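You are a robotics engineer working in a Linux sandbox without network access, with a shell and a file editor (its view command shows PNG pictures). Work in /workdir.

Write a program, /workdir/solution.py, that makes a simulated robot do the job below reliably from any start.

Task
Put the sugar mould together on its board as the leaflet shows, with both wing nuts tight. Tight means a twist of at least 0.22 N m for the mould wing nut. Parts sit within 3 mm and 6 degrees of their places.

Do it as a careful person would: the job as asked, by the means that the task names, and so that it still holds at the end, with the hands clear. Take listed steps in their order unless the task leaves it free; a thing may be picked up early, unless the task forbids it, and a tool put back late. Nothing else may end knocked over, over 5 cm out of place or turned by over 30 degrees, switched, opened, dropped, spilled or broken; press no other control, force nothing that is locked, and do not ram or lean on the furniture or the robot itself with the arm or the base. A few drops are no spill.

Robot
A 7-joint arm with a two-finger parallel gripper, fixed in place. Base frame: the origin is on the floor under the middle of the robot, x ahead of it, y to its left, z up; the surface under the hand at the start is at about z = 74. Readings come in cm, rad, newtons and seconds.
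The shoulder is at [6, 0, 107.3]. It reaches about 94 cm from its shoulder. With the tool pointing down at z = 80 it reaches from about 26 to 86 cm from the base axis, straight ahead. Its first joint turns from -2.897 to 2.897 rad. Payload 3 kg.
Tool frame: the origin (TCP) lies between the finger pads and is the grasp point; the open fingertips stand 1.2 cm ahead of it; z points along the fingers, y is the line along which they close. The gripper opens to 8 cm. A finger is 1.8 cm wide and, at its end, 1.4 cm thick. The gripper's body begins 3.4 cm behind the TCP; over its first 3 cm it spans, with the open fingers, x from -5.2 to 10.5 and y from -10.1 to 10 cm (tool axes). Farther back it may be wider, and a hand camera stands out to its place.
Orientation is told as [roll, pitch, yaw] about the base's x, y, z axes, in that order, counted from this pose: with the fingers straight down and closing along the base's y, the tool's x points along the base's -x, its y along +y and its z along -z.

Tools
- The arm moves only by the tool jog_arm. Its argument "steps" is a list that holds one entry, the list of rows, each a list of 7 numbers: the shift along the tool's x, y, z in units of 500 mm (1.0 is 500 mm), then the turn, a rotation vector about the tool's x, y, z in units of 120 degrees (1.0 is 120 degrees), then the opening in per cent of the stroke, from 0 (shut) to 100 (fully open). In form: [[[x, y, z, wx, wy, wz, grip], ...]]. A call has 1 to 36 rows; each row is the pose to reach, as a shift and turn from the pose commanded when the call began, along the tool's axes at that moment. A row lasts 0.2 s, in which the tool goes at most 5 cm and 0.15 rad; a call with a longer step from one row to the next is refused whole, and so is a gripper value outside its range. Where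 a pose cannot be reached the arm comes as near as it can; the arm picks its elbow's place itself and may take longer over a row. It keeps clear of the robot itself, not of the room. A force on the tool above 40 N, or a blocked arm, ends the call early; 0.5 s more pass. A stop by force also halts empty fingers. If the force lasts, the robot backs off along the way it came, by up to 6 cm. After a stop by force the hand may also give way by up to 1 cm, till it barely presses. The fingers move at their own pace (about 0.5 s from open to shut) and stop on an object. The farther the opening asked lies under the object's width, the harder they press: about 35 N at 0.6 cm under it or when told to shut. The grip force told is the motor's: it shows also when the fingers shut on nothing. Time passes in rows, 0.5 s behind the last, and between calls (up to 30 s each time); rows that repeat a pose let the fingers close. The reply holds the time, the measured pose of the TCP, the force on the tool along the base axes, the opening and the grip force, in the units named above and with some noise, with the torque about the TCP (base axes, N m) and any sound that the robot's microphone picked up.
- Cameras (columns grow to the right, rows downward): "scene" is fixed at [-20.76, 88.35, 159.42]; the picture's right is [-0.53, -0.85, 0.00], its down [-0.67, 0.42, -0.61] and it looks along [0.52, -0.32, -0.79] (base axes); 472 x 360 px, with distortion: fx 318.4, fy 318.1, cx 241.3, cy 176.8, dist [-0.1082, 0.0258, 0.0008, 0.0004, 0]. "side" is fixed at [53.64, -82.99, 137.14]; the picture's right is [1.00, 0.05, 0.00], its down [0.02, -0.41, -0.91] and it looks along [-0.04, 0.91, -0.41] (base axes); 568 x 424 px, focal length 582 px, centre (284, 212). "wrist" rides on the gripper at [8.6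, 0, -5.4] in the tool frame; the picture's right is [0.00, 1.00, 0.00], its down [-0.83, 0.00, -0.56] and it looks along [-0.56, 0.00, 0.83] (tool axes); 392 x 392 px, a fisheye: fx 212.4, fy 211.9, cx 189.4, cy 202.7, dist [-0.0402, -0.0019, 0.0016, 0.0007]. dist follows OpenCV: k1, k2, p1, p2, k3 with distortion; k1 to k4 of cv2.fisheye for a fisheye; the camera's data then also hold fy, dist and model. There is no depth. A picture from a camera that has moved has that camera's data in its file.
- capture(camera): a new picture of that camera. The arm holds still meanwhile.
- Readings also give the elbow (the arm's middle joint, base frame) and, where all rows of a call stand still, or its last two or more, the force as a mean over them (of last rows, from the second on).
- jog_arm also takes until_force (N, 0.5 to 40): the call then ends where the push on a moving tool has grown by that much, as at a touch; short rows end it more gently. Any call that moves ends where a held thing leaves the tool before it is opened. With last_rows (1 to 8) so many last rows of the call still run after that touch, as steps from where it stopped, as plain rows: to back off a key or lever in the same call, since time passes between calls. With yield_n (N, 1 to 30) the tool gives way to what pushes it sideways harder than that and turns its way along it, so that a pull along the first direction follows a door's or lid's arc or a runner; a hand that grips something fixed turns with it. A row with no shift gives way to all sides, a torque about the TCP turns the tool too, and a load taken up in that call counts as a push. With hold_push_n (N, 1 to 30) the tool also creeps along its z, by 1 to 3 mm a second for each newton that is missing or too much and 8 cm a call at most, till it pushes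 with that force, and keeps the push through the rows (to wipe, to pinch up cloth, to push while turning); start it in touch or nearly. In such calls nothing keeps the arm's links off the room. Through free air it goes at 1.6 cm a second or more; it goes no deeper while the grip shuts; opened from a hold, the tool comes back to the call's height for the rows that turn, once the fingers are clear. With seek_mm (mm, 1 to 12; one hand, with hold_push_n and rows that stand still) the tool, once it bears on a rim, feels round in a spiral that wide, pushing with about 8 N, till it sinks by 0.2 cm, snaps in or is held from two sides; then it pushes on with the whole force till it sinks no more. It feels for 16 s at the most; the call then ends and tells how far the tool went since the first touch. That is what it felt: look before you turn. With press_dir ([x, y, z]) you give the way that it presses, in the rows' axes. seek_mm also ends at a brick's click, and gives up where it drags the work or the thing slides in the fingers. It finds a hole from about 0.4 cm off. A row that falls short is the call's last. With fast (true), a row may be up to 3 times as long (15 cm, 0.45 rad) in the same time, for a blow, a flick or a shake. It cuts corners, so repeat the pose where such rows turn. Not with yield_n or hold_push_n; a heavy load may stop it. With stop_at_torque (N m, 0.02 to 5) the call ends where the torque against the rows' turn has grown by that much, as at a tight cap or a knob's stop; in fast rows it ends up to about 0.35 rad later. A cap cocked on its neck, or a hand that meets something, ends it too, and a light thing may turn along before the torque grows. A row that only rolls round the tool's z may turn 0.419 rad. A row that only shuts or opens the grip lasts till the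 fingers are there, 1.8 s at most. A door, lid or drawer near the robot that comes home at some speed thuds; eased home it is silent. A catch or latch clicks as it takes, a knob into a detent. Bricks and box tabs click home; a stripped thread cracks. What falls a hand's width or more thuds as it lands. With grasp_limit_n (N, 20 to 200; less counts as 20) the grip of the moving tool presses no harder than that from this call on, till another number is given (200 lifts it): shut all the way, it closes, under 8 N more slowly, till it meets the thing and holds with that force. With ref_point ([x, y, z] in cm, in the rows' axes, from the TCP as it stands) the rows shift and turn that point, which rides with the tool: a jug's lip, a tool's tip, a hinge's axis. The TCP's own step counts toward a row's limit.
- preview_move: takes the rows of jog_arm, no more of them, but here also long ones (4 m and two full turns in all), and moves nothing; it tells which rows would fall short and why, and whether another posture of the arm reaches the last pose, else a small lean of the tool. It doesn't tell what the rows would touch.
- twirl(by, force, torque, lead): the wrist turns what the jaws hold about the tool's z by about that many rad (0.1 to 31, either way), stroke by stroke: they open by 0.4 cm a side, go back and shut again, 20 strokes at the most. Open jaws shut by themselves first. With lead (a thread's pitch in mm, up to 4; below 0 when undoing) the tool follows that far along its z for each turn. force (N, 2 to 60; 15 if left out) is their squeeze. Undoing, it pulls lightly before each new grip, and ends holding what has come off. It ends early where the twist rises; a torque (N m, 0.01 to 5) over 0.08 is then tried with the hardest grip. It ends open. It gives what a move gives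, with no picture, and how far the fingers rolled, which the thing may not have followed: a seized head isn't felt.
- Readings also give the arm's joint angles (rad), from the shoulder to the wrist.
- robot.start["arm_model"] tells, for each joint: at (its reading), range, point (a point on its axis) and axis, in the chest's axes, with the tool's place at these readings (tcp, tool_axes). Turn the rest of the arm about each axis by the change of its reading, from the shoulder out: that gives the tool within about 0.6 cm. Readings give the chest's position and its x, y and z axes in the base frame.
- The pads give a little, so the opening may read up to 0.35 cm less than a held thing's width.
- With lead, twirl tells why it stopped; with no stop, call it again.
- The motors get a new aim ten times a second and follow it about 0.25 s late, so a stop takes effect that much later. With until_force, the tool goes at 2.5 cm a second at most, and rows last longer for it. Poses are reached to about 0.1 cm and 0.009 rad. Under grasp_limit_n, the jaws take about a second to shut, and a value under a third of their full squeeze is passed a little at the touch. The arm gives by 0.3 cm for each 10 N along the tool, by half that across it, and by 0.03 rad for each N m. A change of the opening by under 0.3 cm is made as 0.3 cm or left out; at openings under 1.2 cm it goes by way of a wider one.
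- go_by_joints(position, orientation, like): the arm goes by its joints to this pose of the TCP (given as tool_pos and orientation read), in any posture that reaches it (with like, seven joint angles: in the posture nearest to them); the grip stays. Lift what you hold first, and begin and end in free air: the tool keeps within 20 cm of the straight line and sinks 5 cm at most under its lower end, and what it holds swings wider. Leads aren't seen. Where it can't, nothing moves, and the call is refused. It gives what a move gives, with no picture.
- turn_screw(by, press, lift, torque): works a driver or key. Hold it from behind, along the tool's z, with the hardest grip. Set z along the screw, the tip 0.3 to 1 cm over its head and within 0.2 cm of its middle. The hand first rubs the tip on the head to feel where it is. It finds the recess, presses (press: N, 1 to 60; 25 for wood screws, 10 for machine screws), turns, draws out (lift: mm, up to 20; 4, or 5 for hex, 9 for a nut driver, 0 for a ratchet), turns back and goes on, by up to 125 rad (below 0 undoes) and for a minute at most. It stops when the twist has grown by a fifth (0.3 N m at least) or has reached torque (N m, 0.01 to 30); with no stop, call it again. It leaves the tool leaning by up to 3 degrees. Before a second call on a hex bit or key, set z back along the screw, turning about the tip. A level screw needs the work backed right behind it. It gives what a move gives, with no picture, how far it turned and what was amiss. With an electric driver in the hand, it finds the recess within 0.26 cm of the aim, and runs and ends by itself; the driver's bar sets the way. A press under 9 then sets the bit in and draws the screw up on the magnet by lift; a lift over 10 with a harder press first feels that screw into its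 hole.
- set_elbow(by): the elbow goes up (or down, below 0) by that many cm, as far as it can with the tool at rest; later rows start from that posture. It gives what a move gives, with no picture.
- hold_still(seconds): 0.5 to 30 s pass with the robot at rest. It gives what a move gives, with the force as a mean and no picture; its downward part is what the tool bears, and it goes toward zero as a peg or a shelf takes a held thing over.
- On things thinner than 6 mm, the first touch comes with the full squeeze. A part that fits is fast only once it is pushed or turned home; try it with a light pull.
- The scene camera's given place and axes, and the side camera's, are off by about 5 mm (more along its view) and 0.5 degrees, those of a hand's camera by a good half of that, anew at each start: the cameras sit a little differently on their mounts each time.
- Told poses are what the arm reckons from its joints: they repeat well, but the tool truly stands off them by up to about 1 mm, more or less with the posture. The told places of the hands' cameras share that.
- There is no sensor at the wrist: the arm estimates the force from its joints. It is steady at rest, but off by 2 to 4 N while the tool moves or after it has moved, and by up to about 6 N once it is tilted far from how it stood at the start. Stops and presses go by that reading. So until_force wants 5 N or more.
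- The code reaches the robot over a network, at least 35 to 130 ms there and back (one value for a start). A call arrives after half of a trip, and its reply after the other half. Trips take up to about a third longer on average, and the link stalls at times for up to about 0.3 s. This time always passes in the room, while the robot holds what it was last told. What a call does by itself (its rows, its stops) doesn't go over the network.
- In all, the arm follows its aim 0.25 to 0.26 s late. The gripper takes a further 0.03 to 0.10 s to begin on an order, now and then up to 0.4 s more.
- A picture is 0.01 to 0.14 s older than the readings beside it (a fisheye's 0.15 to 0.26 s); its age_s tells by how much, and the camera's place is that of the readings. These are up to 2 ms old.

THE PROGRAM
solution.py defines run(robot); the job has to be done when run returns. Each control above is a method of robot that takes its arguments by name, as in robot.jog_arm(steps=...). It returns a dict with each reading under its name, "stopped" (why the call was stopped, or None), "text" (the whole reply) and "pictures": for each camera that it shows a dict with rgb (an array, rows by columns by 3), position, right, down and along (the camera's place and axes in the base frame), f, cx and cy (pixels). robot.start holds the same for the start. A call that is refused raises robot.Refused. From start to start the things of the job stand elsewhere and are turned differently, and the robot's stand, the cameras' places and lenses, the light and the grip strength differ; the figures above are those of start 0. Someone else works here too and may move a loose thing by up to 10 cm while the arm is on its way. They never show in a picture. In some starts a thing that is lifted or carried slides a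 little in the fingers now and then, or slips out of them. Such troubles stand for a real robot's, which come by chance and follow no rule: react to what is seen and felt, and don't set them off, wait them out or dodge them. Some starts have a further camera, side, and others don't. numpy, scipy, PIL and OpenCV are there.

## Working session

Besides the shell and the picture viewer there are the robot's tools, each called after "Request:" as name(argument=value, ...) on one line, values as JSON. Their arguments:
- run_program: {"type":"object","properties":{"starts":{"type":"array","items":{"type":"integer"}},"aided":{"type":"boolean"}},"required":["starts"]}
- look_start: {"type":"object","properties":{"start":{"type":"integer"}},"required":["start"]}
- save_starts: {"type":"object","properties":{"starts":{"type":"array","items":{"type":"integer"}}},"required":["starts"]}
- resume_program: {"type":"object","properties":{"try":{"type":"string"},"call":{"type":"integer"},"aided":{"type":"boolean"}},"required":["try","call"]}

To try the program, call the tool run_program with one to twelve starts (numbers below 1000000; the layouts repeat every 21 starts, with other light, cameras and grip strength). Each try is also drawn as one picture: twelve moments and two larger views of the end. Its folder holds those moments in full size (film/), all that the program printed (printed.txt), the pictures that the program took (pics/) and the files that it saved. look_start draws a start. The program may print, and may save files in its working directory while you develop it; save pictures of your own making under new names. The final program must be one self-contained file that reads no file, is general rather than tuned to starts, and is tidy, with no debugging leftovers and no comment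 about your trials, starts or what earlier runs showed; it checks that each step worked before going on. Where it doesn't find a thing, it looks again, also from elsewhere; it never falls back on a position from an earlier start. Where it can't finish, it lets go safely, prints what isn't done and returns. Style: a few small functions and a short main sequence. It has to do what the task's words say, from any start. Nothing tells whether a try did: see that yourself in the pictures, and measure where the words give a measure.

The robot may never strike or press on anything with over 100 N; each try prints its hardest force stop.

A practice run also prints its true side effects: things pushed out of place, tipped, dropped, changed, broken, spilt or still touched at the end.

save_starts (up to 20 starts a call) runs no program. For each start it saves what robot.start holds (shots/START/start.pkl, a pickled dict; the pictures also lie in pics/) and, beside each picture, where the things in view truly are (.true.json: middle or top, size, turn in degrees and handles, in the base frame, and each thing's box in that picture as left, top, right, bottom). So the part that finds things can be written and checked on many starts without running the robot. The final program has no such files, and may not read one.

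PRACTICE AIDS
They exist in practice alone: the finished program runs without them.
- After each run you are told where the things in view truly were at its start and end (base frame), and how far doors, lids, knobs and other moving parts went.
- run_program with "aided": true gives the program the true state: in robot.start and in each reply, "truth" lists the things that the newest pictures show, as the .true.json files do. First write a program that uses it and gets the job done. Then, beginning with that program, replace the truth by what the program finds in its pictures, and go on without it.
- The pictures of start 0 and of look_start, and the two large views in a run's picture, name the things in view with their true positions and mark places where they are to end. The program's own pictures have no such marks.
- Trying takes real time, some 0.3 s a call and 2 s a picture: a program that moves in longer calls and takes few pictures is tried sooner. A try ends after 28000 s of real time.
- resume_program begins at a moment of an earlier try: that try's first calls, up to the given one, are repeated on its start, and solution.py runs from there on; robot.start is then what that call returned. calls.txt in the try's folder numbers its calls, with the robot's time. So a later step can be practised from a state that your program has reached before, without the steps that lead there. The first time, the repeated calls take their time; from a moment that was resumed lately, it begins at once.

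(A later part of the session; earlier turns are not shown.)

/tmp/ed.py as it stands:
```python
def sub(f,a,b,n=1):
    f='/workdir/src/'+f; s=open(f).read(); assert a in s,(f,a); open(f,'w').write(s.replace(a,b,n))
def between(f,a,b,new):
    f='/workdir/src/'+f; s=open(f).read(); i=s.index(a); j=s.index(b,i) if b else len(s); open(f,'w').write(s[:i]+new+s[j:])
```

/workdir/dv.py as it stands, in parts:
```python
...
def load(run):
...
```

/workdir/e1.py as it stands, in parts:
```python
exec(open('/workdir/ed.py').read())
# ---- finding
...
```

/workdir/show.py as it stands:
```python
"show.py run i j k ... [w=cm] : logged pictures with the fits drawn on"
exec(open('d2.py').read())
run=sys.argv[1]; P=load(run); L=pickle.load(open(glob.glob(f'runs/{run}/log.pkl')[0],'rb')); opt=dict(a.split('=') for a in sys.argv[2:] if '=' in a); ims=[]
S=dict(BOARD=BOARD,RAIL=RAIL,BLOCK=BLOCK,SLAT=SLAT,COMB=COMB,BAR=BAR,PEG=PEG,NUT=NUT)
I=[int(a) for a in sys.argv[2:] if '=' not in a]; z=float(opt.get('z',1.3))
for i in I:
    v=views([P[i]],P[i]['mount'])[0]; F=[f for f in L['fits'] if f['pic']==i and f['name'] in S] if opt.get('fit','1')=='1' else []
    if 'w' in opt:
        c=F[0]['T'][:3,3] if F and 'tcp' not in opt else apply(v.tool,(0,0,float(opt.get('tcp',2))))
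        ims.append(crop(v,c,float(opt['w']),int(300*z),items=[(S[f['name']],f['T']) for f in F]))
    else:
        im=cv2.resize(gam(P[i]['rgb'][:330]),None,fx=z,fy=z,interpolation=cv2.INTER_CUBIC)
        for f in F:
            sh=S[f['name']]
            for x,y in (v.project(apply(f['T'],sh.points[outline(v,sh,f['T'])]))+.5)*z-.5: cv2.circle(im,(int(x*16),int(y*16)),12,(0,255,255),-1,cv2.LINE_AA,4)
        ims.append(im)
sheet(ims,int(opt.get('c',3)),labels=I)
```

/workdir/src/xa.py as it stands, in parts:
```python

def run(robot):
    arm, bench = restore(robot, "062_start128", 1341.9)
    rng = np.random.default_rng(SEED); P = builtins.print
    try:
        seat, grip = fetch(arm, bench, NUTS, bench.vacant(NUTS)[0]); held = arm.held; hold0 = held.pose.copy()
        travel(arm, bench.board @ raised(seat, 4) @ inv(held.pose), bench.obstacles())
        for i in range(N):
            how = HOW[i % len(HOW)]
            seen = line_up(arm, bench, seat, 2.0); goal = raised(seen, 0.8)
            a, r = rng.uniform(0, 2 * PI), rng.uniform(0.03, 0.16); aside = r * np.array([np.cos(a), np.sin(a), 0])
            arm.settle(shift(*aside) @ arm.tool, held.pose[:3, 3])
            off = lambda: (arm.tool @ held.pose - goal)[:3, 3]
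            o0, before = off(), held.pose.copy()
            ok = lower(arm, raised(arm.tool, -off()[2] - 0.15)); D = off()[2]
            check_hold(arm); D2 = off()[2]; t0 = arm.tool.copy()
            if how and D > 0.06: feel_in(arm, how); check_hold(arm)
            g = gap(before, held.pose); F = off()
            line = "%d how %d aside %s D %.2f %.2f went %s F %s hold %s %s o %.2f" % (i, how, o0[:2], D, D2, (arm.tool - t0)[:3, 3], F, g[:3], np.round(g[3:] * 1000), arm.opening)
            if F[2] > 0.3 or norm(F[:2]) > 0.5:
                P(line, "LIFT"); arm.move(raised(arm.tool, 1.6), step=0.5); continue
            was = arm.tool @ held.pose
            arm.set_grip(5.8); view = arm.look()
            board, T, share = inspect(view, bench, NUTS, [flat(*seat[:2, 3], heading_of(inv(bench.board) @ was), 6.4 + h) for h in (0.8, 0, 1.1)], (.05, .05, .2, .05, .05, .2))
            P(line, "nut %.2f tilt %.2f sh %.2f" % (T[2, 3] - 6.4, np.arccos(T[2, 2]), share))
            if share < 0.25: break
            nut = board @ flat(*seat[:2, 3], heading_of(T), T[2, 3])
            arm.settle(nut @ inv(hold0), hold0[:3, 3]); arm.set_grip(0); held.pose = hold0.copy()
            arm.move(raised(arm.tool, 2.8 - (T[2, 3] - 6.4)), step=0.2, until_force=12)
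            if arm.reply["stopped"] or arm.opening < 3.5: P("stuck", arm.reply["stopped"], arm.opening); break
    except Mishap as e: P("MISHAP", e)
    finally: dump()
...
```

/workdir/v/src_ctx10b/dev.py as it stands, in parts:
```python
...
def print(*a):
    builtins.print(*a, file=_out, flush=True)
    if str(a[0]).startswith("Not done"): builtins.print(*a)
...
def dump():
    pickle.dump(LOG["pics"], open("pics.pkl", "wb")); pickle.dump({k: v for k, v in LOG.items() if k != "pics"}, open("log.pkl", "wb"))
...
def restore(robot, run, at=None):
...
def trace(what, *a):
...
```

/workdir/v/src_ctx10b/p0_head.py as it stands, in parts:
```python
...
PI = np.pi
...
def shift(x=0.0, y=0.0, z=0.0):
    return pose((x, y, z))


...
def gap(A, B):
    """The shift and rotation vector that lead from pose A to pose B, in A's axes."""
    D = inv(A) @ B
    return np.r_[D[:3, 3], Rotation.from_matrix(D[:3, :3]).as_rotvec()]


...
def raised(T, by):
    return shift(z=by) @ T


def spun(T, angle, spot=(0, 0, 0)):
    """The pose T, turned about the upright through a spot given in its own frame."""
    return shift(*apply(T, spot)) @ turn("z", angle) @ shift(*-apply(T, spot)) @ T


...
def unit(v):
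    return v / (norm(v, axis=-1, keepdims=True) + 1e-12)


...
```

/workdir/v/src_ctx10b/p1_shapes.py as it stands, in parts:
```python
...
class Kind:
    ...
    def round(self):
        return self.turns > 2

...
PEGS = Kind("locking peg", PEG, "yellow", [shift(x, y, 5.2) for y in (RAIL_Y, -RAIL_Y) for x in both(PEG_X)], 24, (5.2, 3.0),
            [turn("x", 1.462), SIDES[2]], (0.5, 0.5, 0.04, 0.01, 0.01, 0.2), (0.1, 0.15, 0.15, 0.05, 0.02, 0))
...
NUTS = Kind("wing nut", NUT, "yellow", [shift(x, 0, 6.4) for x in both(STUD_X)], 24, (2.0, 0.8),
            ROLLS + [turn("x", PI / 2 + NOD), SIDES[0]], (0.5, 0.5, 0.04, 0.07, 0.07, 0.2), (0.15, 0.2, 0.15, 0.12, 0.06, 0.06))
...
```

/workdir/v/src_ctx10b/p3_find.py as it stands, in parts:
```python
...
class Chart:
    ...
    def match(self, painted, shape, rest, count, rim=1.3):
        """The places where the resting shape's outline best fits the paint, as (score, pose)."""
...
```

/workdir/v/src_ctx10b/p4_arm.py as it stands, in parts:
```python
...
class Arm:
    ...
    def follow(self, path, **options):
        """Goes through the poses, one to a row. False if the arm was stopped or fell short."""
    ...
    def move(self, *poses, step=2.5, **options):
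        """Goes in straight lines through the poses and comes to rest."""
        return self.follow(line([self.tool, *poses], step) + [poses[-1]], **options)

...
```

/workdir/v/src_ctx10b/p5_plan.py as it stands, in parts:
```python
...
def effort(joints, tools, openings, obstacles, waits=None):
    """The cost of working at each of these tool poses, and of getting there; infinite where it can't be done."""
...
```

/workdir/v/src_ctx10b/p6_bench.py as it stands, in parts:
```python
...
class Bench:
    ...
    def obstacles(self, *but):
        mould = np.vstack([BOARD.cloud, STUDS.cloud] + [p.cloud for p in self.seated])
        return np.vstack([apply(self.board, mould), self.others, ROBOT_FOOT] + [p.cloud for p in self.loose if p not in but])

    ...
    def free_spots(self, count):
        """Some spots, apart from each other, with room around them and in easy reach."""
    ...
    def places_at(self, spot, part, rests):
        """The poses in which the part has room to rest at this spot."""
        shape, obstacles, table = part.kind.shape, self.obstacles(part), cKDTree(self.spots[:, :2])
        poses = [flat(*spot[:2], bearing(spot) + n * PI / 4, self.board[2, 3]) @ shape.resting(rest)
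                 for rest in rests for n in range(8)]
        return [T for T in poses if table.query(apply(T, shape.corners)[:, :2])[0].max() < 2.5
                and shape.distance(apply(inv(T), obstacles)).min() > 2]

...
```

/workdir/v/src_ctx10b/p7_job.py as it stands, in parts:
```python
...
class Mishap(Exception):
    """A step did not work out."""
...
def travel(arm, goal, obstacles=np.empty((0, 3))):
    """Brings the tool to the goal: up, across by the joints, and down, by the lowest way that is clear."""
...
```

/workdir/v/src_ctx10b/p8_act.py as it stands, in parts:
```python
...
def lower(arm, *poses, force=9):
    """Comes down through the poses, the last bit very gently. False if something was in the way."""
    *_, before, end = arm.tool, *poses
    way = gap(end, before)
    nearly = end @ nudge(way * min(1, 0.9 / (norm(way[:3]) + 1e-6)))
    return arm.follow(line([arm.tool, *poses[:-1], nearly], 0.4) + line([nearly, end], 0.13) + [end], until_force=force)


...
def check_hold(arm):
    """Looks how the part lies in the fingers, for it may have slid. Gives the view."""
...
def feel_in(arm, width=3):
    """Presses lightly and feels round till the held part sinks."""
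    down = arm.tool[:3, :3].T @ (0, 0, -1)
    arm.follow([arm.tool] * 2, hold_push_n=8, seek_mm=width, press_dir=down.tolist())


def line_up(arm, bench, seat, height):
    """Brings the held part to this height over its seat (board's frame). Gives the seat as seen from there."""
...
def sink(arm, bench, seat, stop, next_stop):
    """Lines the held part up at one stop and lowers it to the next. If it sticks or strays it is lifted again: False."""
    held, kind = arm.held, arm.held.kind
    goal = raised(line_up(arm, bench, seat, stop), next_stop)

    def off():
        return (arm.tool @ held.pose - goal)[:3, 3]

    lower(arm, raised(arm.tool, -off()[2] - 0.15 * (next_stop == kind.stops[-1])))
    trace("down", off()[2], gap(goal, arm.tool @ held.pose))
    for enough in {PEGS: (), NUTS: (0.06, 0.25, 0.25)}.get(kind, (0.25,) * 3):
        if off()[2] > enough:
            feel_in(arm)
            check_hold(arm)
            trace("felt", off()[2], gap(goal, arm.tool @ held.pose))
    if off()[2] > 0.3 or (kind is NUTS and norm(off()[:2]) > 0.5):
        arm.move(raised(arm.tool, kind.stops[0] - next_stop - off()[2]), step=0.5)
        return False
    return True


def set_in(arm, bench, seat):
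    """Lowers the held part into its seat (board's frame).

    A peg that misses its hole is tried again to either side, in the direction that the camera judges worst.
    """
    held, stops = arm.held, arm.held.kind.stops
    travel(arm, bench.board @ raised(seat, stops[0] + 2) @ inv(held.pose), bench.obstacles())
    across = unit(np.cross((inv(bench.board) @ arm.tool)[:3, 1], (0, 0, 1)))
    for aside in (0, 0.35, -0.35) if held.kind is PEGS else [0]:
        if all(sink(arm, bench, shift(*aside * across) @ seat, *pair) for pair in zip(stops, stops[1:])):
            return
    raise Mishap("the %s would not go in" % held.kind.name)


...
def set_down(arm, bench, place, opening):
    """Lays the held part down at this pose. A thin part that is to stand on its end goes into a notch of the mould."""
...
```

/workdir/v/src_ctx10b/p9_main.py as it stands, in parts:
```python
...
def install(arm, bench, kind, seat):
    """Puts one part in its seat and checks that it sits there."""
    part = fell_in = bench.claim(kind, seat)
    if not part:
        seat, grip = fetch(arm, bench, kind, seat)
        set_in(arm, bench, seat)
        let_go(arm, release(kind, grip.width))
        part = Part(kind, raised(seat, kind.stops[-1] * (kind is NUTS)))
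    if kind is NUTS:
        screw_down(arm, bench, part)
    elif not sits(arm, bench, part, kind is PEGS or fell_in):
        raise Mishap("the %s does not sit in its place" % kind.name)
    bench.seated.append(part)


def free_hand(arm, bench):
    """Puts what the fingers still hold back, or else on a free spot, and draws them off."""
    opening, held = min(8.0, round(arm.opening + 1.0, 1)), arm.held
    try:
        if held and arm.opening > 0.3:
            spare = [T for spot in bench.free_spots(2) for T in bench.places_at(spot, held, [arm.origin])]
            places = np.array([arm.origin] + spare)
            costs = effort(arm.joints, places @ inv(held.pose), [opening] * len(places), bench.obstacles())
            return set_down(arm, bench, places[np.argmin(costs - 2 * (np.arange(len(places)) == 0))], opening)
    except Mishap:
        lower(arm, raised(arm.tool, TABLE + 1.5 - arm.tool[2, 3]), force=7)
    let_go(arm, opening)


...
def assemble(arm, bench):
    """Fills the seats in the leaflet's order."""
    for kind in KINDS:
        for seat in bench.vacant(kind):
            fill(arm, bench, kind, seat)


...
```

```bash
cd /workdir; sed -i 's/SEED, N, HOW = .*/SEED, N, HOW = 2, 26, (1,)/; s/rng.uniform(0.03, 0.16)/rng.uniform(0.08, 0.26)/' src/xa.py; sed -i 's/P = builtins.print/P = lambda *a: print("EXP", *a)/' src/xa.py; sh mk.sh src/dev.py src/xa.py
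```

```text
(no output)
```

Request:
resume_program(try="062_start128", call=812)

```text
start 128: the program ran to its end; ended at 1491 s after 103 calls; force stops 0; side effects: mould nut0 is still touched; picture: runs/064_start128/film.png
truly, at the start (base frame, cm): side rail middle [56.9, 33.8, 75.6], turned -3.0 degrees; end block middle [53.8, -8.6, 75.4], turned -91.0 degrees; long comb middle [48.6, 52.1, 75.8], turned 3.0 degrees; red clamp bar middle [35.7, 25.3, 75.0], turned -12.0 degrees; side rail middle [47.2, 41.6, 75.6], turned -6.0 degrees; end block middle [63.5, -16.8, 75.4], turned -89.0 degrees; long comb middle [46.6, 64.1, 75.4], turned -2.0 degrees; red clamp bar middle [37.6, -0.4, 75.0], turned -1.0 degrees; cross slat middle [41.3, -14.8, 75.8], turned -85.0 degrees; cross slat middle [30.7, -8.2, 75.4], turned -176.0 degrees; cross slat middle [42.0, -22.8, 75.8], turned -85.0 degrees; cross slat middle [42.3, -26.8, 75.8], turned -85.0 degrees; cross slat middle [82.5, -31.7, 75.4], turned -159.0 degrees; yellow locking peg middle [68.2, -0.7, 74.7], turned -174.0 degrees; yellow locking peg middle [42.0, -42.8, 74.7], turned 80.0 degrees; yellow locking peg middle [33.2, -34.8, 74.7], turned 14.0 degrees
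truly, at the end (base frame, cm): side rail middle [59.4, 11.9, 77.6], turned 90.0 degrees; end block middle [51.5, -1.6, 77.8], turned 90.0 degrees; long comb middle [53.8, 11.7, 77.8], turned -90.0 degrees; red clamp bar middle [51.4, 25.2, 79.4], turned -90.0 degrees; side rail middle [43.6, 11.8, 77.6], turned -90.0 degrees; end block middle [51.4, 25.3, 77.8], turned -90.0 degrees; long comb middle [49.1, 11.9, 77.8], turned -90.0 degrees; red clamp bar middle [51.5, -1.5, 79.4], turned 90.0 degrees; cross slat middle [51.4, 11.8, 77.8], turned -90.0 degrees; cross slat middle [51.5, 3.4, 77.8], turned -90.0 degrees; cross slat middle [51.4, 16.0, 77.8], turned -90.0 degrees; cross slat middle [51.4, 20.2, 77.8], turned -90.0 degrees; cross slat middle [51.4, 7.6, 77.8], turned 90.0 degrees; yellow locking peg middle [43.7, 5.6, 77.9], turned -73.0 degrees; yellow locking peg middle [59.5, 5.6, 77.9], turned -123.0 degrees; yellow locking peg middle [59.4, 18.2, 77.9], turned -135.0 degrees
```

```bash
cd /workdir; grep EXP runs/064_start128/log.txt | cut -c5-190
```

```text
0 how 1 aside [-0.02  0.12] D 0.01 -0.04 went [0. 0. 0.] F [ 0.02  0.06 -0.04] hold [-0.02  0.01 -0.06] [-13.  -4.  23.] o 3.98 nut 0.75 tilt 0.02 sh 0.79
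1 how 1 aside [ 0.05 -0.14] D 0.13 0.16 went [-0.11 -0.06 -0.14] F [-0.05 -0.02 -0.05] hold [ 0.01 -0.1  -0.07] [-43. -23.   6.] o 3.96 nut 0.75 tilt 0.04 sh 0.63
2 how 1 aside [-0.18 -0.11] D 0.07 -0.05 went [ 0.04  0.01 -0.1 ] F [-0.12 -0.02 -0.06] hold [ 0.01  0.   -0.04] [-45. -19. -15.] o 3.96 nut 0.73 tilt 0.01 sh 0.80
stuck stopped in row 4: the force on the tool changed by as much as was asked; the commanded pose now lies on the row's line, as far along as the tool got 3.97
```

```bash
cd /workdir; python - <<'E'
exec(open('/workdir/ed.py').read())
s=open('src/xa.py').read()
s=s.replace('''            arm.move(raised(arm.tool, 2.8 - (T[2, 3] - 6.4)), step=0.2, until_force=12)
''','''            for k in range(5):
                if arm.move(raised(arm.tool, 2.8 - (T[2, 3] - 6.4)), step=0.2, until_force=12): break
                arm.move(spun(raised(arm.tool, -0.15), 0.25, hold0[:3, 3]), step=0.2)
''').replace("2, 26, (1,)","3, 24, (1,)")
open('src/xa.py','w').write(s)
E
sh mk.sh src/dev.py src/xa.py
```

```text
(no output)
```

Request:
resume_program(try="062_start128", call=812)

```text
start 128: the program ran to its end; ended at 1657 s after 228 calls; force stops 0; side effects: none; picture: runs/065_start128/film.png
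truly, at the start (base frame, cm): side rail middle [56.9, 33.8, 75.6], turned -3.0 degrees; end block middle [53.8, -8.6, 75.4], turned -91.0 degrees; long comb middle [48.6, 52.1, 75.8], turned 3.0 degrees; red clamp bar middle [35.7, 25.3, 75.0], turned -12.0 degrees; side rail middle [47.2, 41.6, 75.6], turned -6.0 degrees; end block middle [63.5, -16.8, 75.4], turned -89.0 degrees; long comb middle [46.6, 64.1, 75.4], turned -2.0 degrees; red clamp bar middle [37.6, -0.4, 75.0], turned -1.0 degrees; cross slat middle [41.3, -14.8, 75.8], turned -85.0 degrees; cross slat middle [30.7, -8.2, 75.4], turned -176.0 degrees; cross slat middle [42.0, -22.8, 75.8], turned -85.0 degrees; cross slat middle [42.3, -26.8, 75.8], turned -85.0 degrees; cross slat middle [82.5, -31.7, 75.4], turned -159.0 degrees; yellow locking peg middle [68.2, -0.7, 74.7], turned -174.0 degrees; yellow locking peg middle [42.0, -42.8, 74.7], turned 80.0 degrees; yellow locking peg middle [33.2, -34.8, 74.7], turned 14.0 degrees
truly, at the end (base frame, cm): side rail middle [59.5, 11.9, 77.6], turned 90.0 degrees; end block middle [51.5, -1.5, 77.8], turned 90.0 degrees; long comb middle [53.9, 11.8, 77.8], turned -90.0 degrees; red clamp bar middle [51.4, 25.2, 79.4], turned -90.0 degrees; side rail middle [43.6, 11.9, 77.6], turned -90.0 degrees; end block middle [51.4, 25.4, 77.8], turned -90.0 degrees; long comb middle [49.1, 11.9, 77.8], turned -90.0 degrees; red clamp bar middle [51.6, -1.3, 79.4], turned 88.0 degrees; cross slat middle [51.4, 11.9, 77.8], turned -90.0 degrees; cross slat middle [51.5, 3.5, 77.8], turned -90.0 degrees; cross slat middle [51.4, 16.1, 77.8], turned -90.0 degrees; cross slat middle [51.4, 20.3, 77.8], turned -90.0 degrees; cross slat middle [51.5, 7.7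, 77.8], turned 90.0 degrees; yellow locking peg middle [43.7, 5.6, 77.9], turned -72.0 degrees; yellow locking peg middle [59.4, 5.7, 77.9], turned -120.0 degrees; yellow locking peg middle [59.4, 18.3, 77.9], turned -135.0 degrees
```

```bash
cd /workdir; grep EXP runs/065_start128/log.txt | cut -c5-190
```

```text
0 how 1 aside [0.13 0.07] D 0.12 0.14 went [-0.18  0.11 -0.56] F [-0.06 -0.51 -0.3 ] hold [0.49 0.38 0.12] [-223.  -40.   60.] o 3.24 LIFT
1 how 1 aside [ 0.09 -0.2 ] D 0.22 0.28 went [-0.18 -0.35 -0.34] F [-0.04 -0.68  0.14] hold [-0.01 -0.09  0.21] [101. -30.  46.] o 3.21 LIFT
2 how 1 aside [0.08 0.09] D 0.68 0.67 went [ 0.05 -0.08 -0.22] F [ 0.16 -0.11  0.48] hold [-0.    0.02 -0.01] [-8. -7. -7.] o 3.21 LIFT
3 how 1 aside [-0.03  0.03] D 0.74 0.74 went [-0.21 -0.49 -0.41] F [-0.23 -0.48  0.36] hold [ 0.02 -0.02  0.  ] [-6.  4.  3.] o 3.20 LIFT
4 how 1 aside [ 0.02 -0.09] D 0.61 0.57 went [-0.19 -0.68 -0.53] F [-0.17 -0.87  0.07] hold [-0.04  0.02  0.01] [ 3. 20. -5.] o 3.17 LIFT
MISHAP the wing nut slipped out of the fingers
```

```bash
cd /workdir; head -c 600 runs/063_start128/printed.txt; python - <<'E'
exec(open('/workdir/ed.py').read())
s=open('src/xa.py').read()
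s=s.replace('''            if how and D > 0.06: feel_in(arm, how); check_hold(arm)
''','''            if how and D > 0.06: rub_in(arm, off()[2] + 0.12); check_hold(arm)
''').replace("3, 24, (1,)","3, 20, (2,)").replace("how %d aside","how %d ok %d aside").replace("(i, how, o0","(i, how, ok, o0")
s=s.replace('''def run(robot):''','''def rub_in(arm, depth):
    spiral = [shift(0.12 * np.cos(4 * PI * t), 0.12 * np.sin(4 * PI * t), -depth * t) for t in np.linspace(0, 1, 13)[1:]]
    arm.follow([S @ arm.tool for S in spiral] + [raised(arm.tool, -depth)] * 2, until_force=20)


def run(robot):''')
open('src/xa.py','w').write(s)
E
sh mk.sh src/dev.py src/xa.py
```

```text
0 how 1 aside [-0.13  0.02] D -0.03 -0.06 went [0. 0. 0.] F [-0.15  0.02 -0.06] hold [-0.01 -0.03 -0.03] [-42.   2.   3.] o 3.98 nut 0.72 tilt 0.01 sh 0.76
1 how 0 aside [0.09 0.1 ] D 0.07 0.08 went [0. 0. 0.] F [0.02 0.03 0.08] hold [ 0.1  -0.04  0.01] [-14. -72.  25.] o 3.93 nut 0.74 tilt 0.04 sh 0.82
2 how 3 aside [-0.02  0.07] D -0.04 -0.03 went [0. 0. 0.] F [-0.01  0.06 -0.03] hold [-0.02 -0.03 -0.05] [-44.  -1.   6.] o 3.97 nut 0.75 tilt 0.03 sh 0.66
3 how 1 aside [ 0.01 -0.07] D 0.15 0.18 went [-0.04 -0.   -0.12] F [ 0.03  0.04 -0.04] hold [-0.03 -0.09 -0.1 ] [-44. -20.  19.] o 3.96 nut
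```

Request:
resume_program(try="062_start128", call=812)

```text
start 128: the program ran to its end; ended at 1392 s after 33 calls; force stops 0; side effects: none; picture: runs/066_start128/film.png
truly, at the start (base frame, cm): side rail middle [56.9, 33.8, 75.6], turned -3.0 degrees; end block middle [53.8, -8.6, 75.4], turned -91.0 degrees; long comb middle [48.6, 52.1, 75.8], turned 3.0 degrees; red clamp bar middle [35.7, 25.3, 75.0], turned -12.0 degrees; side rail middle [47.2, 41.6, 75.6], turned -6.0 degrees; end block middle [63.5, -16.8, 75.4], turned -89.0 degrees; long comb middle [46.6, 64.1, 75.4], turned -2.0 degrees; red clamp bar middle [37.6, -0.4, 75.0], turned -1.0 degrees; cross slat middle [41.3, -14.8, 75.8], turned -85.0 degrees; cross slat middle [30.7, -8.2, 75.4], turned -176.0 degrees; cross slat middle [42.0, -22.8, 75.8], turned -85.0 degrees; cross slat middle [42.3, -26.8, 75.8], turned -85.0 degrees; cross slat middle [82.5, -31.7, 75.4], turned -159.0 degrees; yellow locking peg middle [68.2, -0.7, 74.7], turned -174.0 degrees; yellow locking peg middle [42.0, -42.8, 74.7], turned 80.0 degrees; yellow locking peg middle [33.2, -34.8, 74.7], turned 14.0 degrees
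truly, at the end (base frame, cm): side rail middle [59.4, 11.9, 77.6], turned 90.0 degrees; end block middle [51.4, -1.6, 77.8], turned 90.0 degrees; long comb middle [53.8, 11.8, 77.8], turned -90.0 degrees; red clamp bar middle [51.4, 25.2, 79.4], turned -90.0 degrees; side rail middle [43.5, 11.9, 77.6], turned -90.0 degrees; end block middle [51.4, 25.3, 77.8], turned -90.0 degrees; long comb middle [49.1, 11.9, 77.8], turned -90.0 degrees; red clamp bar middle [51.5, -1.5, 79.4], turned 90.0 degrees; cross slat middle [51.4, 11.8, 77.8], turned -90.0 degrees; cross slat middle [51.4, 3.4, 77.8], turned -90.0 degrees; cross slat middle [51.4, 16.0, 77.8], turned -90.0 degrees; cross slat middle [51.4, 20.2, 77.8], turned -90.0 degrees; cross slat middle [51.4, 7.6, 77.8], turned 90.0 degrees; yellow locking peg middle [43.5, 5.6, 77.9], turned -73.0 degrees; yellow locking peg middle [59.4, 5.6, 77.9], turned -120.0 degrees; yellow locking peg middle [59.4, 18.2, 77.9], turned -135.0 degrees
```

```bash
cd /workdir; grep 'EXP\|!!' runs/066_start128/log.txt | grep -v 'changed by as much' | cut -c5-190
```

```text
0 how 2 ok 1 aside [0.06 0.07] D 0.06 0.11 went [0. 0. 0.] F [0.16 0.15 0.11] hold [ 0.05 -0.03  0.06] [-36. -33.  14.] o 3.95 nut 0.84 tilt 0.02 sh 0.15
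```

```bash
cd /workdir; tail -22 runs/066_start128/log.txt | cut -c1-120; n=$(python -c "
import pickle;print(len(pickle.load(open('runs/066_start128/pics.pkl','rb'))))"); python show.py 066_start128 $((n-3)) $((n-2)) $((n-1)) w=8 tcp=1.0 c=3 fit=0; cp v/a.jpg v/b.jpg;  n=$(python -c "
import pickle;print(len(pickle.load(open('runs/063_start128/pics.pkl','rb'))))"); python show.py 063_start128 $((n-3)) $((n-2)) $((n-1)) w=8 tcp=1.0 c=3 fit=0;  python -c "
import cv2,numpy as np
a=cv2.imread('v/a.jpg');b=cv2.imread('v/b.jpg');cv2.imwrite('v/c.jpg',np.vstack([b,a]))"
```

```text
    #0 approach NUT 0.74 [ 0.12  0.04 -0.02] [ -1 -16 -10]
    reached [-0.07  0.04 -0.02] [-1.6, -0.1, 0.7]
    #1 take NUT 0.75 [ 0.04 -0.14  0.05] [ -4  -4 -15]
    #2 check_hold NUT 0.82 [ 0.03 -0.06  0.01] [ -3   2 -31]
    #2 check_hold NUT 0.70 [ 0.02 -0.   -0.  ] [0 0 0]
    #2 locate_mould MOULD 0.55 [ 0.07  0.06 -0.03] [ 0 -1  4]
    #3 check_hold NUT 0.78 [-0.    0.01 -0.02] [-24  -7 -22]
    #3 check_hold NUT 0.77 [-0.01 -0.   -0.  ] [0 0 0]
    #3 locate_mould MOULD 0.58 [0.08 0.02 0.04] [-1 -2  3]
    #4 check_hold NUT 0.72 [-0.01  0.02 -0.01] [-6  2 -8]
    #4 check_hold NUT 0.75 [-0. -0. -0.] [0 0 0]
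    #4 locate_mould MOULD 0.52 [0.07 0.03 0.01] [-1 -2  4]
    #5 check_hold NUT 0.75 [ 0.02 -0.04  0.  ] [ 0 -3  1]
    #5 check_hold NUT 0.76 [ 0. -0. -0.] [0 0 0]
    #5 locate_mould MOULD 0.52 [0.09 0.03 0.02] [-1 -2  3]
    #6 check_hold NUT 0.74 [ 0.05 -0.03  0.06] [-36 -33  14]
    #6 check_hold NUT 0.46 [0.01 0.01 0.01] [0 0 0]
    #7 locate_mould MOULD 0.63 [0.06 0.05 0.04] [ 0 -1  3]
    #7 inspect NUT 0.15 [-0.01  0.    0.04] [  8 -16  -7]
    #7 inspect NUT 0.08 [-0.    0.    0.03] [ -1  -4 -11]
    #7 inspect NUT 0.15 [-0.01  0.   -0.05] [ -1 -15 -31]
EXP 0 how 2 ok 1 aside [0.06 0.07] D 0.06 0.11 went [0. 0. 0.] F [0.16 0.15 0.11] hold [ 0.05 -0.03  0.06] [-36. -33.  1
```

View /workdir/v/c.jpg

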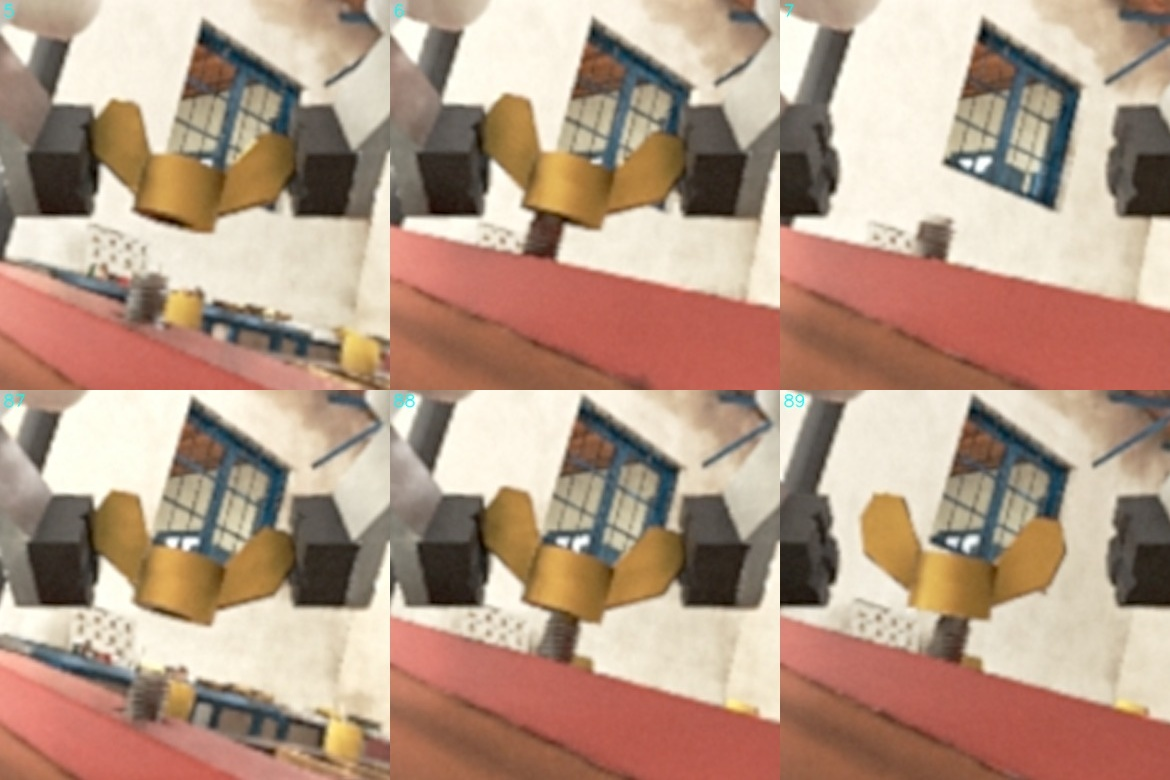

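```bash
cd /workdir; cat d2.py | head -30; cat > t41.py <<'E'
exec(open('d2.py').read())
import re
rows=[]
for d in sorted(glob.glob('runs/0[4-6]*_start*')):
    n=int(d[5:8])
    if n not in (49,52,54,62): continue
    run=d[5:]; L=pickle.load(open(d+'/log.pkl','rb')); Pk=pickle.load(open(d+'/pics.pkl','rb'))
    F=L['fits']; lines=open(d+'/log.txt').read().split('\n')
    # nut placements: last locate_mould before 'down' in a wing nut block
    cur=False; last=None; out=None
    for l in lines:
        if re.match(r'\S',l) and ' cost ' in l: cur=l.startswith('wing nut') and 'direct' in l; g=l.split('] [')[-1].split(']')[0] if cur else 0
        if not cur: continue
        m=re.match(r'\s+#(\d+) locate_mould',l)
        if m: last=int(m.group(1))
        s=l.strip()
        if s.startswith('down'):
            B=[f for f in F if f['pic']==last and f['name']=='MOULD'][0]['T']; tool=inv(B)@Pk[last]['tool']
            v=np.array(s.split('[')[1].strip(']').split(),float)
            print(run,'x%+d'%np.sign(tool[0,3]),'toolz',tool[:3,2],'g',g,'D',v[:3],end='\n')
        if s.startswith('felt'): print('      felt',np.array(s.split('[')[1].strip(']').split(),float))
E
python t41.py | cut -c1-130 | head -150
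```

```text
import pickle,glob,json,time,os,sys
for f in sorted(glob.glob('/workdir/src/p[0-9]*.py')): exec(compile(open(f).read(),f,'exec'))
np.set_printoptions(precision=3,suppress=True,linewidth=200)
from dv import sheet,gam,truth,load
def views(P,mount=np.eye(4)):
    out=[]
    for p in P:
        v=View(p,p.get('width',8.0),mount); v.name=p['name']; v.pic=p; out.append(v)
    return out
def crop(v,c,w,n=500,h=None,items=(),g=.7):
    h=h or w; C=v.camera; c=np.asarray(c,float); d=unit(c-C[:3,3]); r=-C[:3,0]; r=unit(r-d*(r@d)); dn=np.cross(d,r); m=int(n*h/w)
    A,B=np.meshgrid(np.linspace(-w/2,w/2,n),np.linspace(-h/2,h/2,m))
    im=gam(v.sample(v.project(c+A[...,None]*r+B[...,None]*dn),v.rgb,cv2.INTER_CUBIC).clip(0,255),g)
    for sh,T in items:
        q=apply(T,sh.points[outline(v,sh,T,[])])-C[:3,3]; q=q*(norm(c-C[:3,3])/(q@d))[:,None]
        for x,y in zip((q@r/w+.5)*(n-1),(q@dn/h+.5)*(m-1)):
            if abs(x)<5000 and abs(y)<5000: cv2.circle(im,(int(x*16),int(y*16)),14,(0,255,255),-1,cv2.LINE_AA,4)
    return im
def six(T): return np.r_[T[:3,3],Rotation.from_matrix(T[:3,:3]).as_euler('xyz')]
def dims(shape,sets,sym=(0,1),perview=.03,minn=8,lens=False):
    "sets: list of (T,views,others). linear solve for mirrored plane offsets"
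    keys={}; blocks=[]
    def key(p,n):
        q=p.copy(); m=n.copy()
        for a in sym:
            if q[a]<0 or (abs(q[a])<1e-6 and m[a]<0): q[a]*=-1; m[a]*=-1
        k=int(np.argmax(abs(m)))
        if abs(m[k])>.9999: return [(f'{"xyz"[k]}={q[k]:.2f}',m[k])]
        return None
    R=[];n0=0
049_start100 x-1 toolz [ 0.684 -0.462 -0.565] g  0.13 -0.84 -0.53 D [-0.09  0.02  0.01]
049_start100 x+1 toolz [-0.962 -0.096 -0.256] g  0.07 -0.96 -0.29 D [-0.03 -0.07 -0.03]
049_start101 x-1 toolz [ 0.631 -0.396 -0.667] g  0.16 -0.76 -0.62 D [-0.02  0.08  0.16]
      felt [  0.09  -0.17  -0.05 -51.47 -10.76 -22.1 ]
049_start101 x+1 toolz [-0.916 -0.062 -0.397] g  0.11 -0.9  -0.42 D [0.01 0.   0.75]
      felt [  0.21  -0.42   0.13  37.98  -4.26 -21.43]
049_start103 x-1 toolz [ 0.659 -0.362 -0.66 ] g  0.16 -0.76 -0.62 D [0.01 0.07 0.13]
      felt [  0.    -0.03  -0.07 -11.17  -6.33  -2.07]
049_start103 x+1 toolz [-0.972  0.194 -0.135] g  0.04 -0.99 -0.14 D [ 0.05 -0.01 -0.01]
049_start94 x-1 toolz [ 0.96   0.211 -0.184] g -0.04 -0.99 -0.14 D [0.03 0.04 0.15]
      felt [  0.04   0.1    0.16   1.27 -17.15   0.81]
049_start94 x+1 toolz [-0.656  0.446 -0.609] g  0.16 -0.76 -0.62 D [-0.04 -0.08  0.03]
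049_start95 x-1 toolz [ 0.715 -0.582 -0.388] g  0.11 -0.9  -0.42 D [ 0.02  0.01 -0.04]
049_start95 x+1 toolz [-0.615 -0.441 -0.654] g -0.16 -0.76 -0.62 D [-0.06  0.01  0.13]
      felt [  0.03  -0.26  -0.04 -28.71  14.83  13.17]
049_start96 x-1 toolz [ 0.718 -0.379 -0.584] g  0.13 -0.84 -0.53 D [-0.   -0.    0.16]
      felt [ -0.07  -0.14  -0.04 -56.08 -10.78  -6.84]
049_start96 x+1 toolz [-0.633  0.445 -0.634] g  0.16 -0.76 -0.62 D [0.03 0.   0.16]
      felt [ 0.15  0.18 -0.07 -7.02 11.03 -4.95]
049_start97 x-1 toolz [ 0.678 -0.443 -0.586] g  0.16 -0.76 -0.62 D [ 0.01 -0.    0.19]
      felt [  0.01   0.03  -0.13  54.32 -36.07  -5.49]
049_start97 x+1 toolz [-0.712  0.246 -0.658] g  0.16 -0.76 -0.62 D [-0.01 -0.02  0.04]
049_start98 x-1 toolz [ 0.654 -0.367 -0.661] g  0.16 -0.76 -0.62 D [-0.03  0.04  0.16]
      felt [ -0.23  -0.37  -0.05 -38.27 -14.75 -40.55]
049_start98 x+1 toolz [-0.621  0.423 -0.66 ] g  0.16 -0.76 -0.62 D [-0.02 -0.03 -0.02]
049_start99 x-1 toolz [ 0.729  0.517 -0.448] g -0.11 -0.9  -0.42 D [ 0.02 -0.    0.18]
      felt [  0.03   0.01   0.22  25.79 -24.49 -14.67]
049_start99 x+1 toolz [-0.999 -0.022  0.026] g  0. -1.  0. D [-0.11  0.1  -0.01]
052_start105 x-1 toolz [ 0.965  0.261 -0.035] g -0. -1.  0. D [0.07 0.08 0.16]
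      felt [  0.08   0.17   0.17 -14.99 -26.95   4.77]
052_start105 x+1 toolz [-0.636  0.391 -0.666] g  0.16 -0.76 -0.62 D [ 0.06 -0.06  0.17]
      felt [-0.1  -0.07 -0.04  5.84 29.9   9.84]
052_start106 x-1 toolz [ 0.843  0.347 -0.412] g -0.11 -0.9  -0.42 D [-0.02  0.07  0.16]
      felt [  0.02   0.12   0.18  15.14 -26.29  -9.34]
052_start106 x+1 toolz [-0.92  -0.121 -0.372] g  0.11 -0.9  -0.42 D [-0.01  0.   -0.05]
052_start107 x-1 toolz [ 0.658 -0.383 -0.649] g  0.16 -0.76 -0.62 D [0.06 0.05 0.14]
      felt [ -0.04  -0.14  -0.04 -19.5  -10.75 -27.71]
052_start107 x+1 toolz [-0.651 -0.405 -0.642] g -0.16 -0.76 -0.62 D [-0.11  0.05  0.06]
052_start108 x-1 toolz [ 0.645 -0.382 -0.662] g  0.16 -0.77 -0.63 D [0.01 0.06 0.09]
      felt [ -0.05  -0.03   0.06 -34.7   11.66   9.26]
052_start108 x+1 toolz [-0.63   0.487 -0.605] g  0.16 -0.76 -0.62 D [-0.03  0.04 -0.07]
052_start109 x-1 toolz [ 0.96   0.086 -0.266] g  0.07 -0.96 -0.29 D [0.02 0.03 0.05]
052_start109 x+1 toolz [-0.623 -0.418 -0.661] g -0.16 -0.76 -0.62 D [0.04 0.02 0.17]
      felt [  0.13  -0.09   0.16 -20.5  -12.67 -16.12]
052_start110 x-1 toolz [ 0.671 -0.448 -0.591] g  0.13 -0.84 -0.53 D [0.04 0.1  0.11]
      felt [  -1.29    0.81   -0.55 -146.6   -68.22  -14.09]
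052_start110 x+1 toolz [-0.773 -0.272 -0.574] g -0.13 -0.84 -0.53 D [-0.03  0.1   0.1 ]
      felt [ -0.01  -0.05  -0.12 -52.43  -6.81  14.49]
052_start111 x-1 toolz [ 0.65  -0.368 -0.665] g  0.16 -0.76 -0.62 D [0.   0.03 0.15]
      felt [ -0.18  -0.56  -0.07 -32.64 -10.28  37.56]
052_start111 x+1 toolz [-0.706 -0.232 -0.669] g -0.16 -0.76 -0.62 D [ 0.02  0.02 -0.06]
052_start112 x-1 toolz [ 0.637 -0.402 -0.658] g  0.16 -0.76 -0.62 D [-0.05  0.06  0.12]
      felt [ -0.02  -0.22  -0.08 -49.83 -14.23 -17.72]
052_start112 x+1 toolz [-0.63  -0.385 -0.674] g -0.16 -0.76 -0.62 D [ 0.06 -0.   -0.07]
052_start113 x-1 toolz [ 0.627 -0.402 -0.667] g  0.16 -0.76 -0.62 D [0.01 0.13 0.12]
      felt [  0.06   0.52  -0.12  -0.85 -47.66  30.14]
052_start113 x+1 toolz [-0.66  -0.38  -0.648] g -0.16 -0.76 -0.62 D [-0.01  0.01 -0.02]
052_start114 x-1 toolz [ 0.651 -0.346 -0.676] g  0.16 -0.76 -0.62 D [-0.02 -0.04  0.15]
      felt [ -0.02  -0.17  -0.04 -70.32 -10.93  -4.78]
052_start114 x+1 toolz [-0.741 -0.406 -0.535] g -0.16 -0.76 -0.62 D [0.03 0.03 0.11]
      felt [ 0.34  0.16 -0.69  3.48 -1.86  6.84]
054_start116 x-1 toolz [ 0.634 -0.433 -0.641] g  0.16 -0.76 -0.62 D [ 0.09 -0.    0.15]
      felt [  0.03  -0.1   -0.04 -52.49  -1.66   0.09]
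054_start116 x+1 toolz [-0.64  -0.461 -0.614] g -0.16 -0.76 -0.62 D [0.04 0.   0.02]
054_start117 x-1 toolz [ 0.671 -0.482 -0.563] g  0.13 -0.84 -0.53 D [-0.02 -0.   -0.02]
054_start117 x+1 toolz [-0.105 -0.24  -0.965] g  0.24  0.07 -0.97 D [-0.02 -0.01  0.01]
054_start118 x-1 toolz [ 0.662 -0.37  -0.652] g  0.16 -0.76 -0.62 D [ 0.01 -0.03  0.17]
      felt [  0.01  -0.14  -0.03 -43.83 -13.2   -5.72]
054_start118 x+1 toolz [-0.72   0.231 -0.655] g  0.16 -0.76 -0.62 D [-0.08  0.06 -0.08]
054_start119 x-1 toolz [ 0.674 -0.347 -0.652] g  0.16 -0.76 -0.62 D [-0.    0.02  0.15]
      felt [ -0.    -0.12  -0.06 -11.02  -5.29  -4.44]
054_start119 x+1 toolz [-0.679  0.502 -0.536] g  0.13 -0.84 -0.53 D [-0.06  0.02 -0.04]
054_start120 x-1 toolz [ 0.825  0.345 -0.448] g -0.11 -0.9  -0.42 D [ 0.01  0.01 -0.05]
054_start120 x+1 toolz [-0.999 -0.011 -0.049] g  0. -1.  0. D [0.02 0.09 0.09]
      felt [  0.71   0.06  -0.02 -53.52  20.87 -23.93]
054_start121 x-1 toolz [ 0.506 -0.566 -0.651] g  0.16 -0.76 -0.62 D [-0.03  0.01  0.14]
      felt [ -0.01   0.07  -0.15 -48.67   0.94  -1.27]
054_start121 x+1 toolz [-0.845  0.382 -0.374] g  0.11 -0.9  -0.42 D [ 0.   -0.08 -0.  ]
054_start122 x-1 toolz [ 0.629 -0.363 -0.688] g  0.16 -0.76 -0.62 D [0.02 0.01 0.12]
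      felt [  0.07  -0.15  -0.07 -52.62 -10.26 -18.49]
054_start122 x+1 toolz [-0.82   0.391 -0.418] g  0.11 -0.9  -0.42 D [-0.04  0.    0.71]
      felt [  0.73   0.2    0.66 -11.08  -0.61   2.63]
      felt [  0.08   0.2    0.79 -19.8   23.73 -14.16]
      felt [  0.13   0.52   0.62 -18.04 -37.15 -19.72]
054_start122 x+1 toolz [-0.647 -0.435 -0.626] g -0.16 -0.76 -0.62 D [-0.09  0.07  0.09]
      felt [ -0.04   0.07   0.11  12.53 -18.41 -14.39]
054_start123 x-1 toolz [ 0.666 -0.528 -0.526] g  0.16 -0.76 -0.62 D [0.01 0.02 0.34]
      felt [ -0.15   0.33   0.37  79.57 -43.12  28.81]
      felt [  -0.03    0.45    0.04 -140.4   -56.58  115.03]
054_start123 x-1 toolz [ 0.667  0.452 -0.592] g -0.16 -0.76 -0.62 D [ 0.    0.01 -0.12]
054_start124 x-1 toolz [ 0.874  0.398 -0.279] g -0.07 -0.96 -0.29 D [-0.01  0.02 -0.02]
054_start124 x+1 toolz [-0.687 -0.384 -0.617] g -0.16 -0.76 -0.62 D [-0.05  0.09  0.1 ]
      felt [ 0.01  0.02 -0.1  17.07  8.3  40.88]
062_start126 x-1 toolz [ 0.655  0.412 -0.634] g -0.16 -0.76 -0.62 D [ 0.02  0.04 -0.02]
062_start126 x+1 toolz [-0.639  0.494 -0.59 ] g  0.16 -0.76 -0.62 D [-0.03 -0.05 -0.03]
062_start127 x-1 toolz [-0.384 -0.667 -0.638] g -0.16 -0.76 -0.62 D [-0.1  0.   0.1]
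      felt [ -0.08   0.06  -0.1  -72.89  21.15 -35.99]
062_start127 x+1 toolz [-0.904 -0.074 -0.421] g  0.11 -0.9  -0.42 D [-0.13  0.01 -0.02]
062_start128 x-1 toolz [ 0.63  -0.403 -0.664] g  0.16 -0.76 -0.62 D [-0.02 -0.    0.16]
      felt [  0.03   0.14  -0.11 -63.51 -22.65 -43.36]
062_start128 x+1 toolz [-0.627 -0.451 -0.635] g -0.16 -0.76 -0.62 D [-0.04  0.05  0.1 ]
      felt [   0.79   -0.04   -0.69 -116.11  148.37  170.82]
062_start129 x-1 toolz [ 0.643 -0.435 -0.63 ] g  0.16 -0.76 -0.62 D [-0.06  0.01  0.18]
      felt [  0.07  -0.17  -0.04 -38.35 -17.12  -2.21]
062_start129 x+1 toolz [-0.672 -0.389 -0.63 ] g -0.16 -0.76 -0.62 D [ 0.04  0.02 -0.07]
062_start130 x-1 toolz [ 0.64  -0.415 -0.646] g  0.16 -0.76 -0.62 D [ 0.   -0.03  0.16]
      felt [ -0.07  -0.19  -0.1  -44.59   4.68  -6.36]
062_start130 x+1 toolz [-0.664 -0.385 -0.641] g -0.16 -0.76 -0.62 D [ 0.05 -0.01 -0.07]
062_start131 x-1 toolz [ 0.681 -0.485 -0.549] g  0.13 -0.84 -0.53 D [-0.04 -0.04 -0.01]
062_start131 x+1 toolz [-0.796 -0.29  -0.532] g -0.13 -0.84 -0.53 D [ 0.02 -0.03  0.04]
062_start132 x-1 toolz [ 0.648 -0.424 -0.633] g  0.16 -0.76 -0.62 D [-0.03  0.08  0.09]
      felt [ -0.13  -0.18  -0.03 -46.44  -0.21 -41.1 ]
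062_start132 x+1 toolz [-0.736 -0.251 -0.629] g -0.16 -0.76 -0.62 D [ 0.04  0.   -0.04]
062_start133 x-1 toolz [ 0.669 -0.335 -0.663] g  0.16 -0.76 -0.62 D [-0.01  0.01  0.17]
      felt [  0.04  -0.08  -0.04   5.55 -11.35  -0.04]
062_start133 x+1 toolz [-0.66  -0.399 -0.636] g -0.16 -0.76 -0.62 D [ 0.04 -0.02 -0.02]
062_start134 x-1 toolz [ 0.648 -0.432 -0.628] g  0.16 -0.76 -0.62 D [0.01 0.02 0.13]
      felt [ -0.02  -0.14  -0.03 -54.22   8.27  -5.95]
062_start134 x+1 toolz [-0.661 -0.385 -0.644] g -0.16 -0.76 -0.62 D [ 0.05 -0.05 -0.06]
062_start135 x-1 toolz [ 0.642 -0.386 -0.663] g  0.16 -0.76 -0.62 D [0.04 0.14 0.21]
      felt [ -0.17  -0.24  -0.02 -70.68 -14.2    8.65]
062_start135 x+1 toolz [-0.659 -0.403 -0.635] g -0.16 -0.76 -0.62 D [-0.    0.06 -0.03]
```

```bash
cd /workdir; python - <<'E'
exec(open('/workdir/ed.py').read())
sub('src/p8_act.py','''    trace("down", off()[2], gap(goal, arm.tool @ held.pose))
    for enough in {PEGS: (), NUTS: (0.06, 0.25, 0.25)}.get(kind, (0.25,) * 3):''','''    if kind is NUTS:
        check_hold(arm)
    trace("down", off()[2], gap(goal, arm.tool @ held.pose))
    for enough in {PEGS: (), NUTS: (0.04, 0.25, 0.25)}.get(kind, (0.25,) * 3):''')
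sub('src/p8_act.py','''    A peg that misses its hole is tried again to either side, in the direction that the camera judges worst.
''','''    The camera judges distance worst. It sees a held nut a millimetre too far off, so the nut is aimed that much
    farther, and a peg that misses its hole is tried again farther and nearer.
''')
sub('src/p8_act.py','''    across = unit(np.cross((inv(bench.board) @ arm.tool)[:3, 1], (0, 0, 1)))
    for aside in (0, 0.35, -0.35) if held.kind is PEGS else [0]:
        if all(sink(arm, bench, shift(*aside * across) @ seat, *pair) for pair in zip(stops, stops[1:])):''','''    away = unit(np.cross((inv(bench.board) @ arm.tool)[:3, 1], (0, 0, 1)))
    for farther in {PEGS: (0, 0.35, -0.35), NUTS: (0.09,)}.get(held.kind, (0,)):
        if all(sink(arm, bench, shift(*farther * away) @ seat, *pair) for pair in zip(stops, stops[1:])):''')
between('src/p9_main.py','def free_hand(','    except Mishap:\n        lower(','''def spare_place(arm, bench, opening):
    """Where to leave the held part: rather where it came from, but a nut on the table, for it may sit askew and fall."""
    held, nut = arm.held, arm.held.kind is NUTS
    places = np.array([arm.origin] + [T for spot in bench.free_spots(2) for T in bench.places_at(spot, held, [arm.origin])])
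    costs = effort(arm.joints, raised(places, 1.0 * nut) @ inv(held.pose), [opening] * len(places), bench.obstacles())
    costs[0] += 10 if nut else -2
    return places[costs.argmin()]


def free_hand(arm, bench):
    """Puts down what the fingers still hold, and draws them off."""
    opening = min(8.0, round(arm.opening + 1.0, 1))
    try:
        if arm.held and arm.opening > 0.3:
            return set_down(arm, bench, spare_place(arm, bench, opening), opening)
''')
E
cat ed.py; sed -n '/def spare_place/,/^def fill/p' src/p9_main.py
cat > src/xb.py <<'E'


def run(robot):
    global set_in
    arm, bench = restore(robot, "062_start128", 1341.9); _set_in = set_in; n = [0]
    def set_in(arm, bench, seat):
        n[0] += 1
        if n[0] > 1: return _set_in(arm, bench, seat)
        held = arm.held
        travel(arm, bench.board @ raised(seat, 4) @ inv(held.pose), bench.obstacles())
        line_up(arm, bench, seat, 2.0); arm.move(shift(0.2, 0.1) @ arm.tool); lower(arm, raised(arm.tool, -1.35)); feel_in(arm, 1); check_hold(arm)
        arm.move(raised(arm.tool, 1.6), step=0.5)
        raise Mishap("test")
    try: assemble(arm, bench)
    except Mishap as e: builtins.print("NOT DONE", e)
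    finally: dump()
E
sh mk.sh src/dev.py src/xb.py
```

```text
def sub(f,a,b,n=1):
    f='/workdir/src/'+f; s=open(f).read(); assert a in s,(f,a); open(f,'w').write(s.replace(a,b,n))
def between(f,a,b,new):
    f='/workdir/src/'+f; s=open(f).read(); i=s.index(a); j=s.index(b,i) if b else len(s); open(f,'w').write(s[:i]+new+s[j:])Traceback (most recent call last):
  File "<stdin>", line 2, in <module>
  File "<string>", line 2, in sub
FileNotFoundError: [Errno 2] No such file or directory: '/workdir/src/src/p8_act.py'
```

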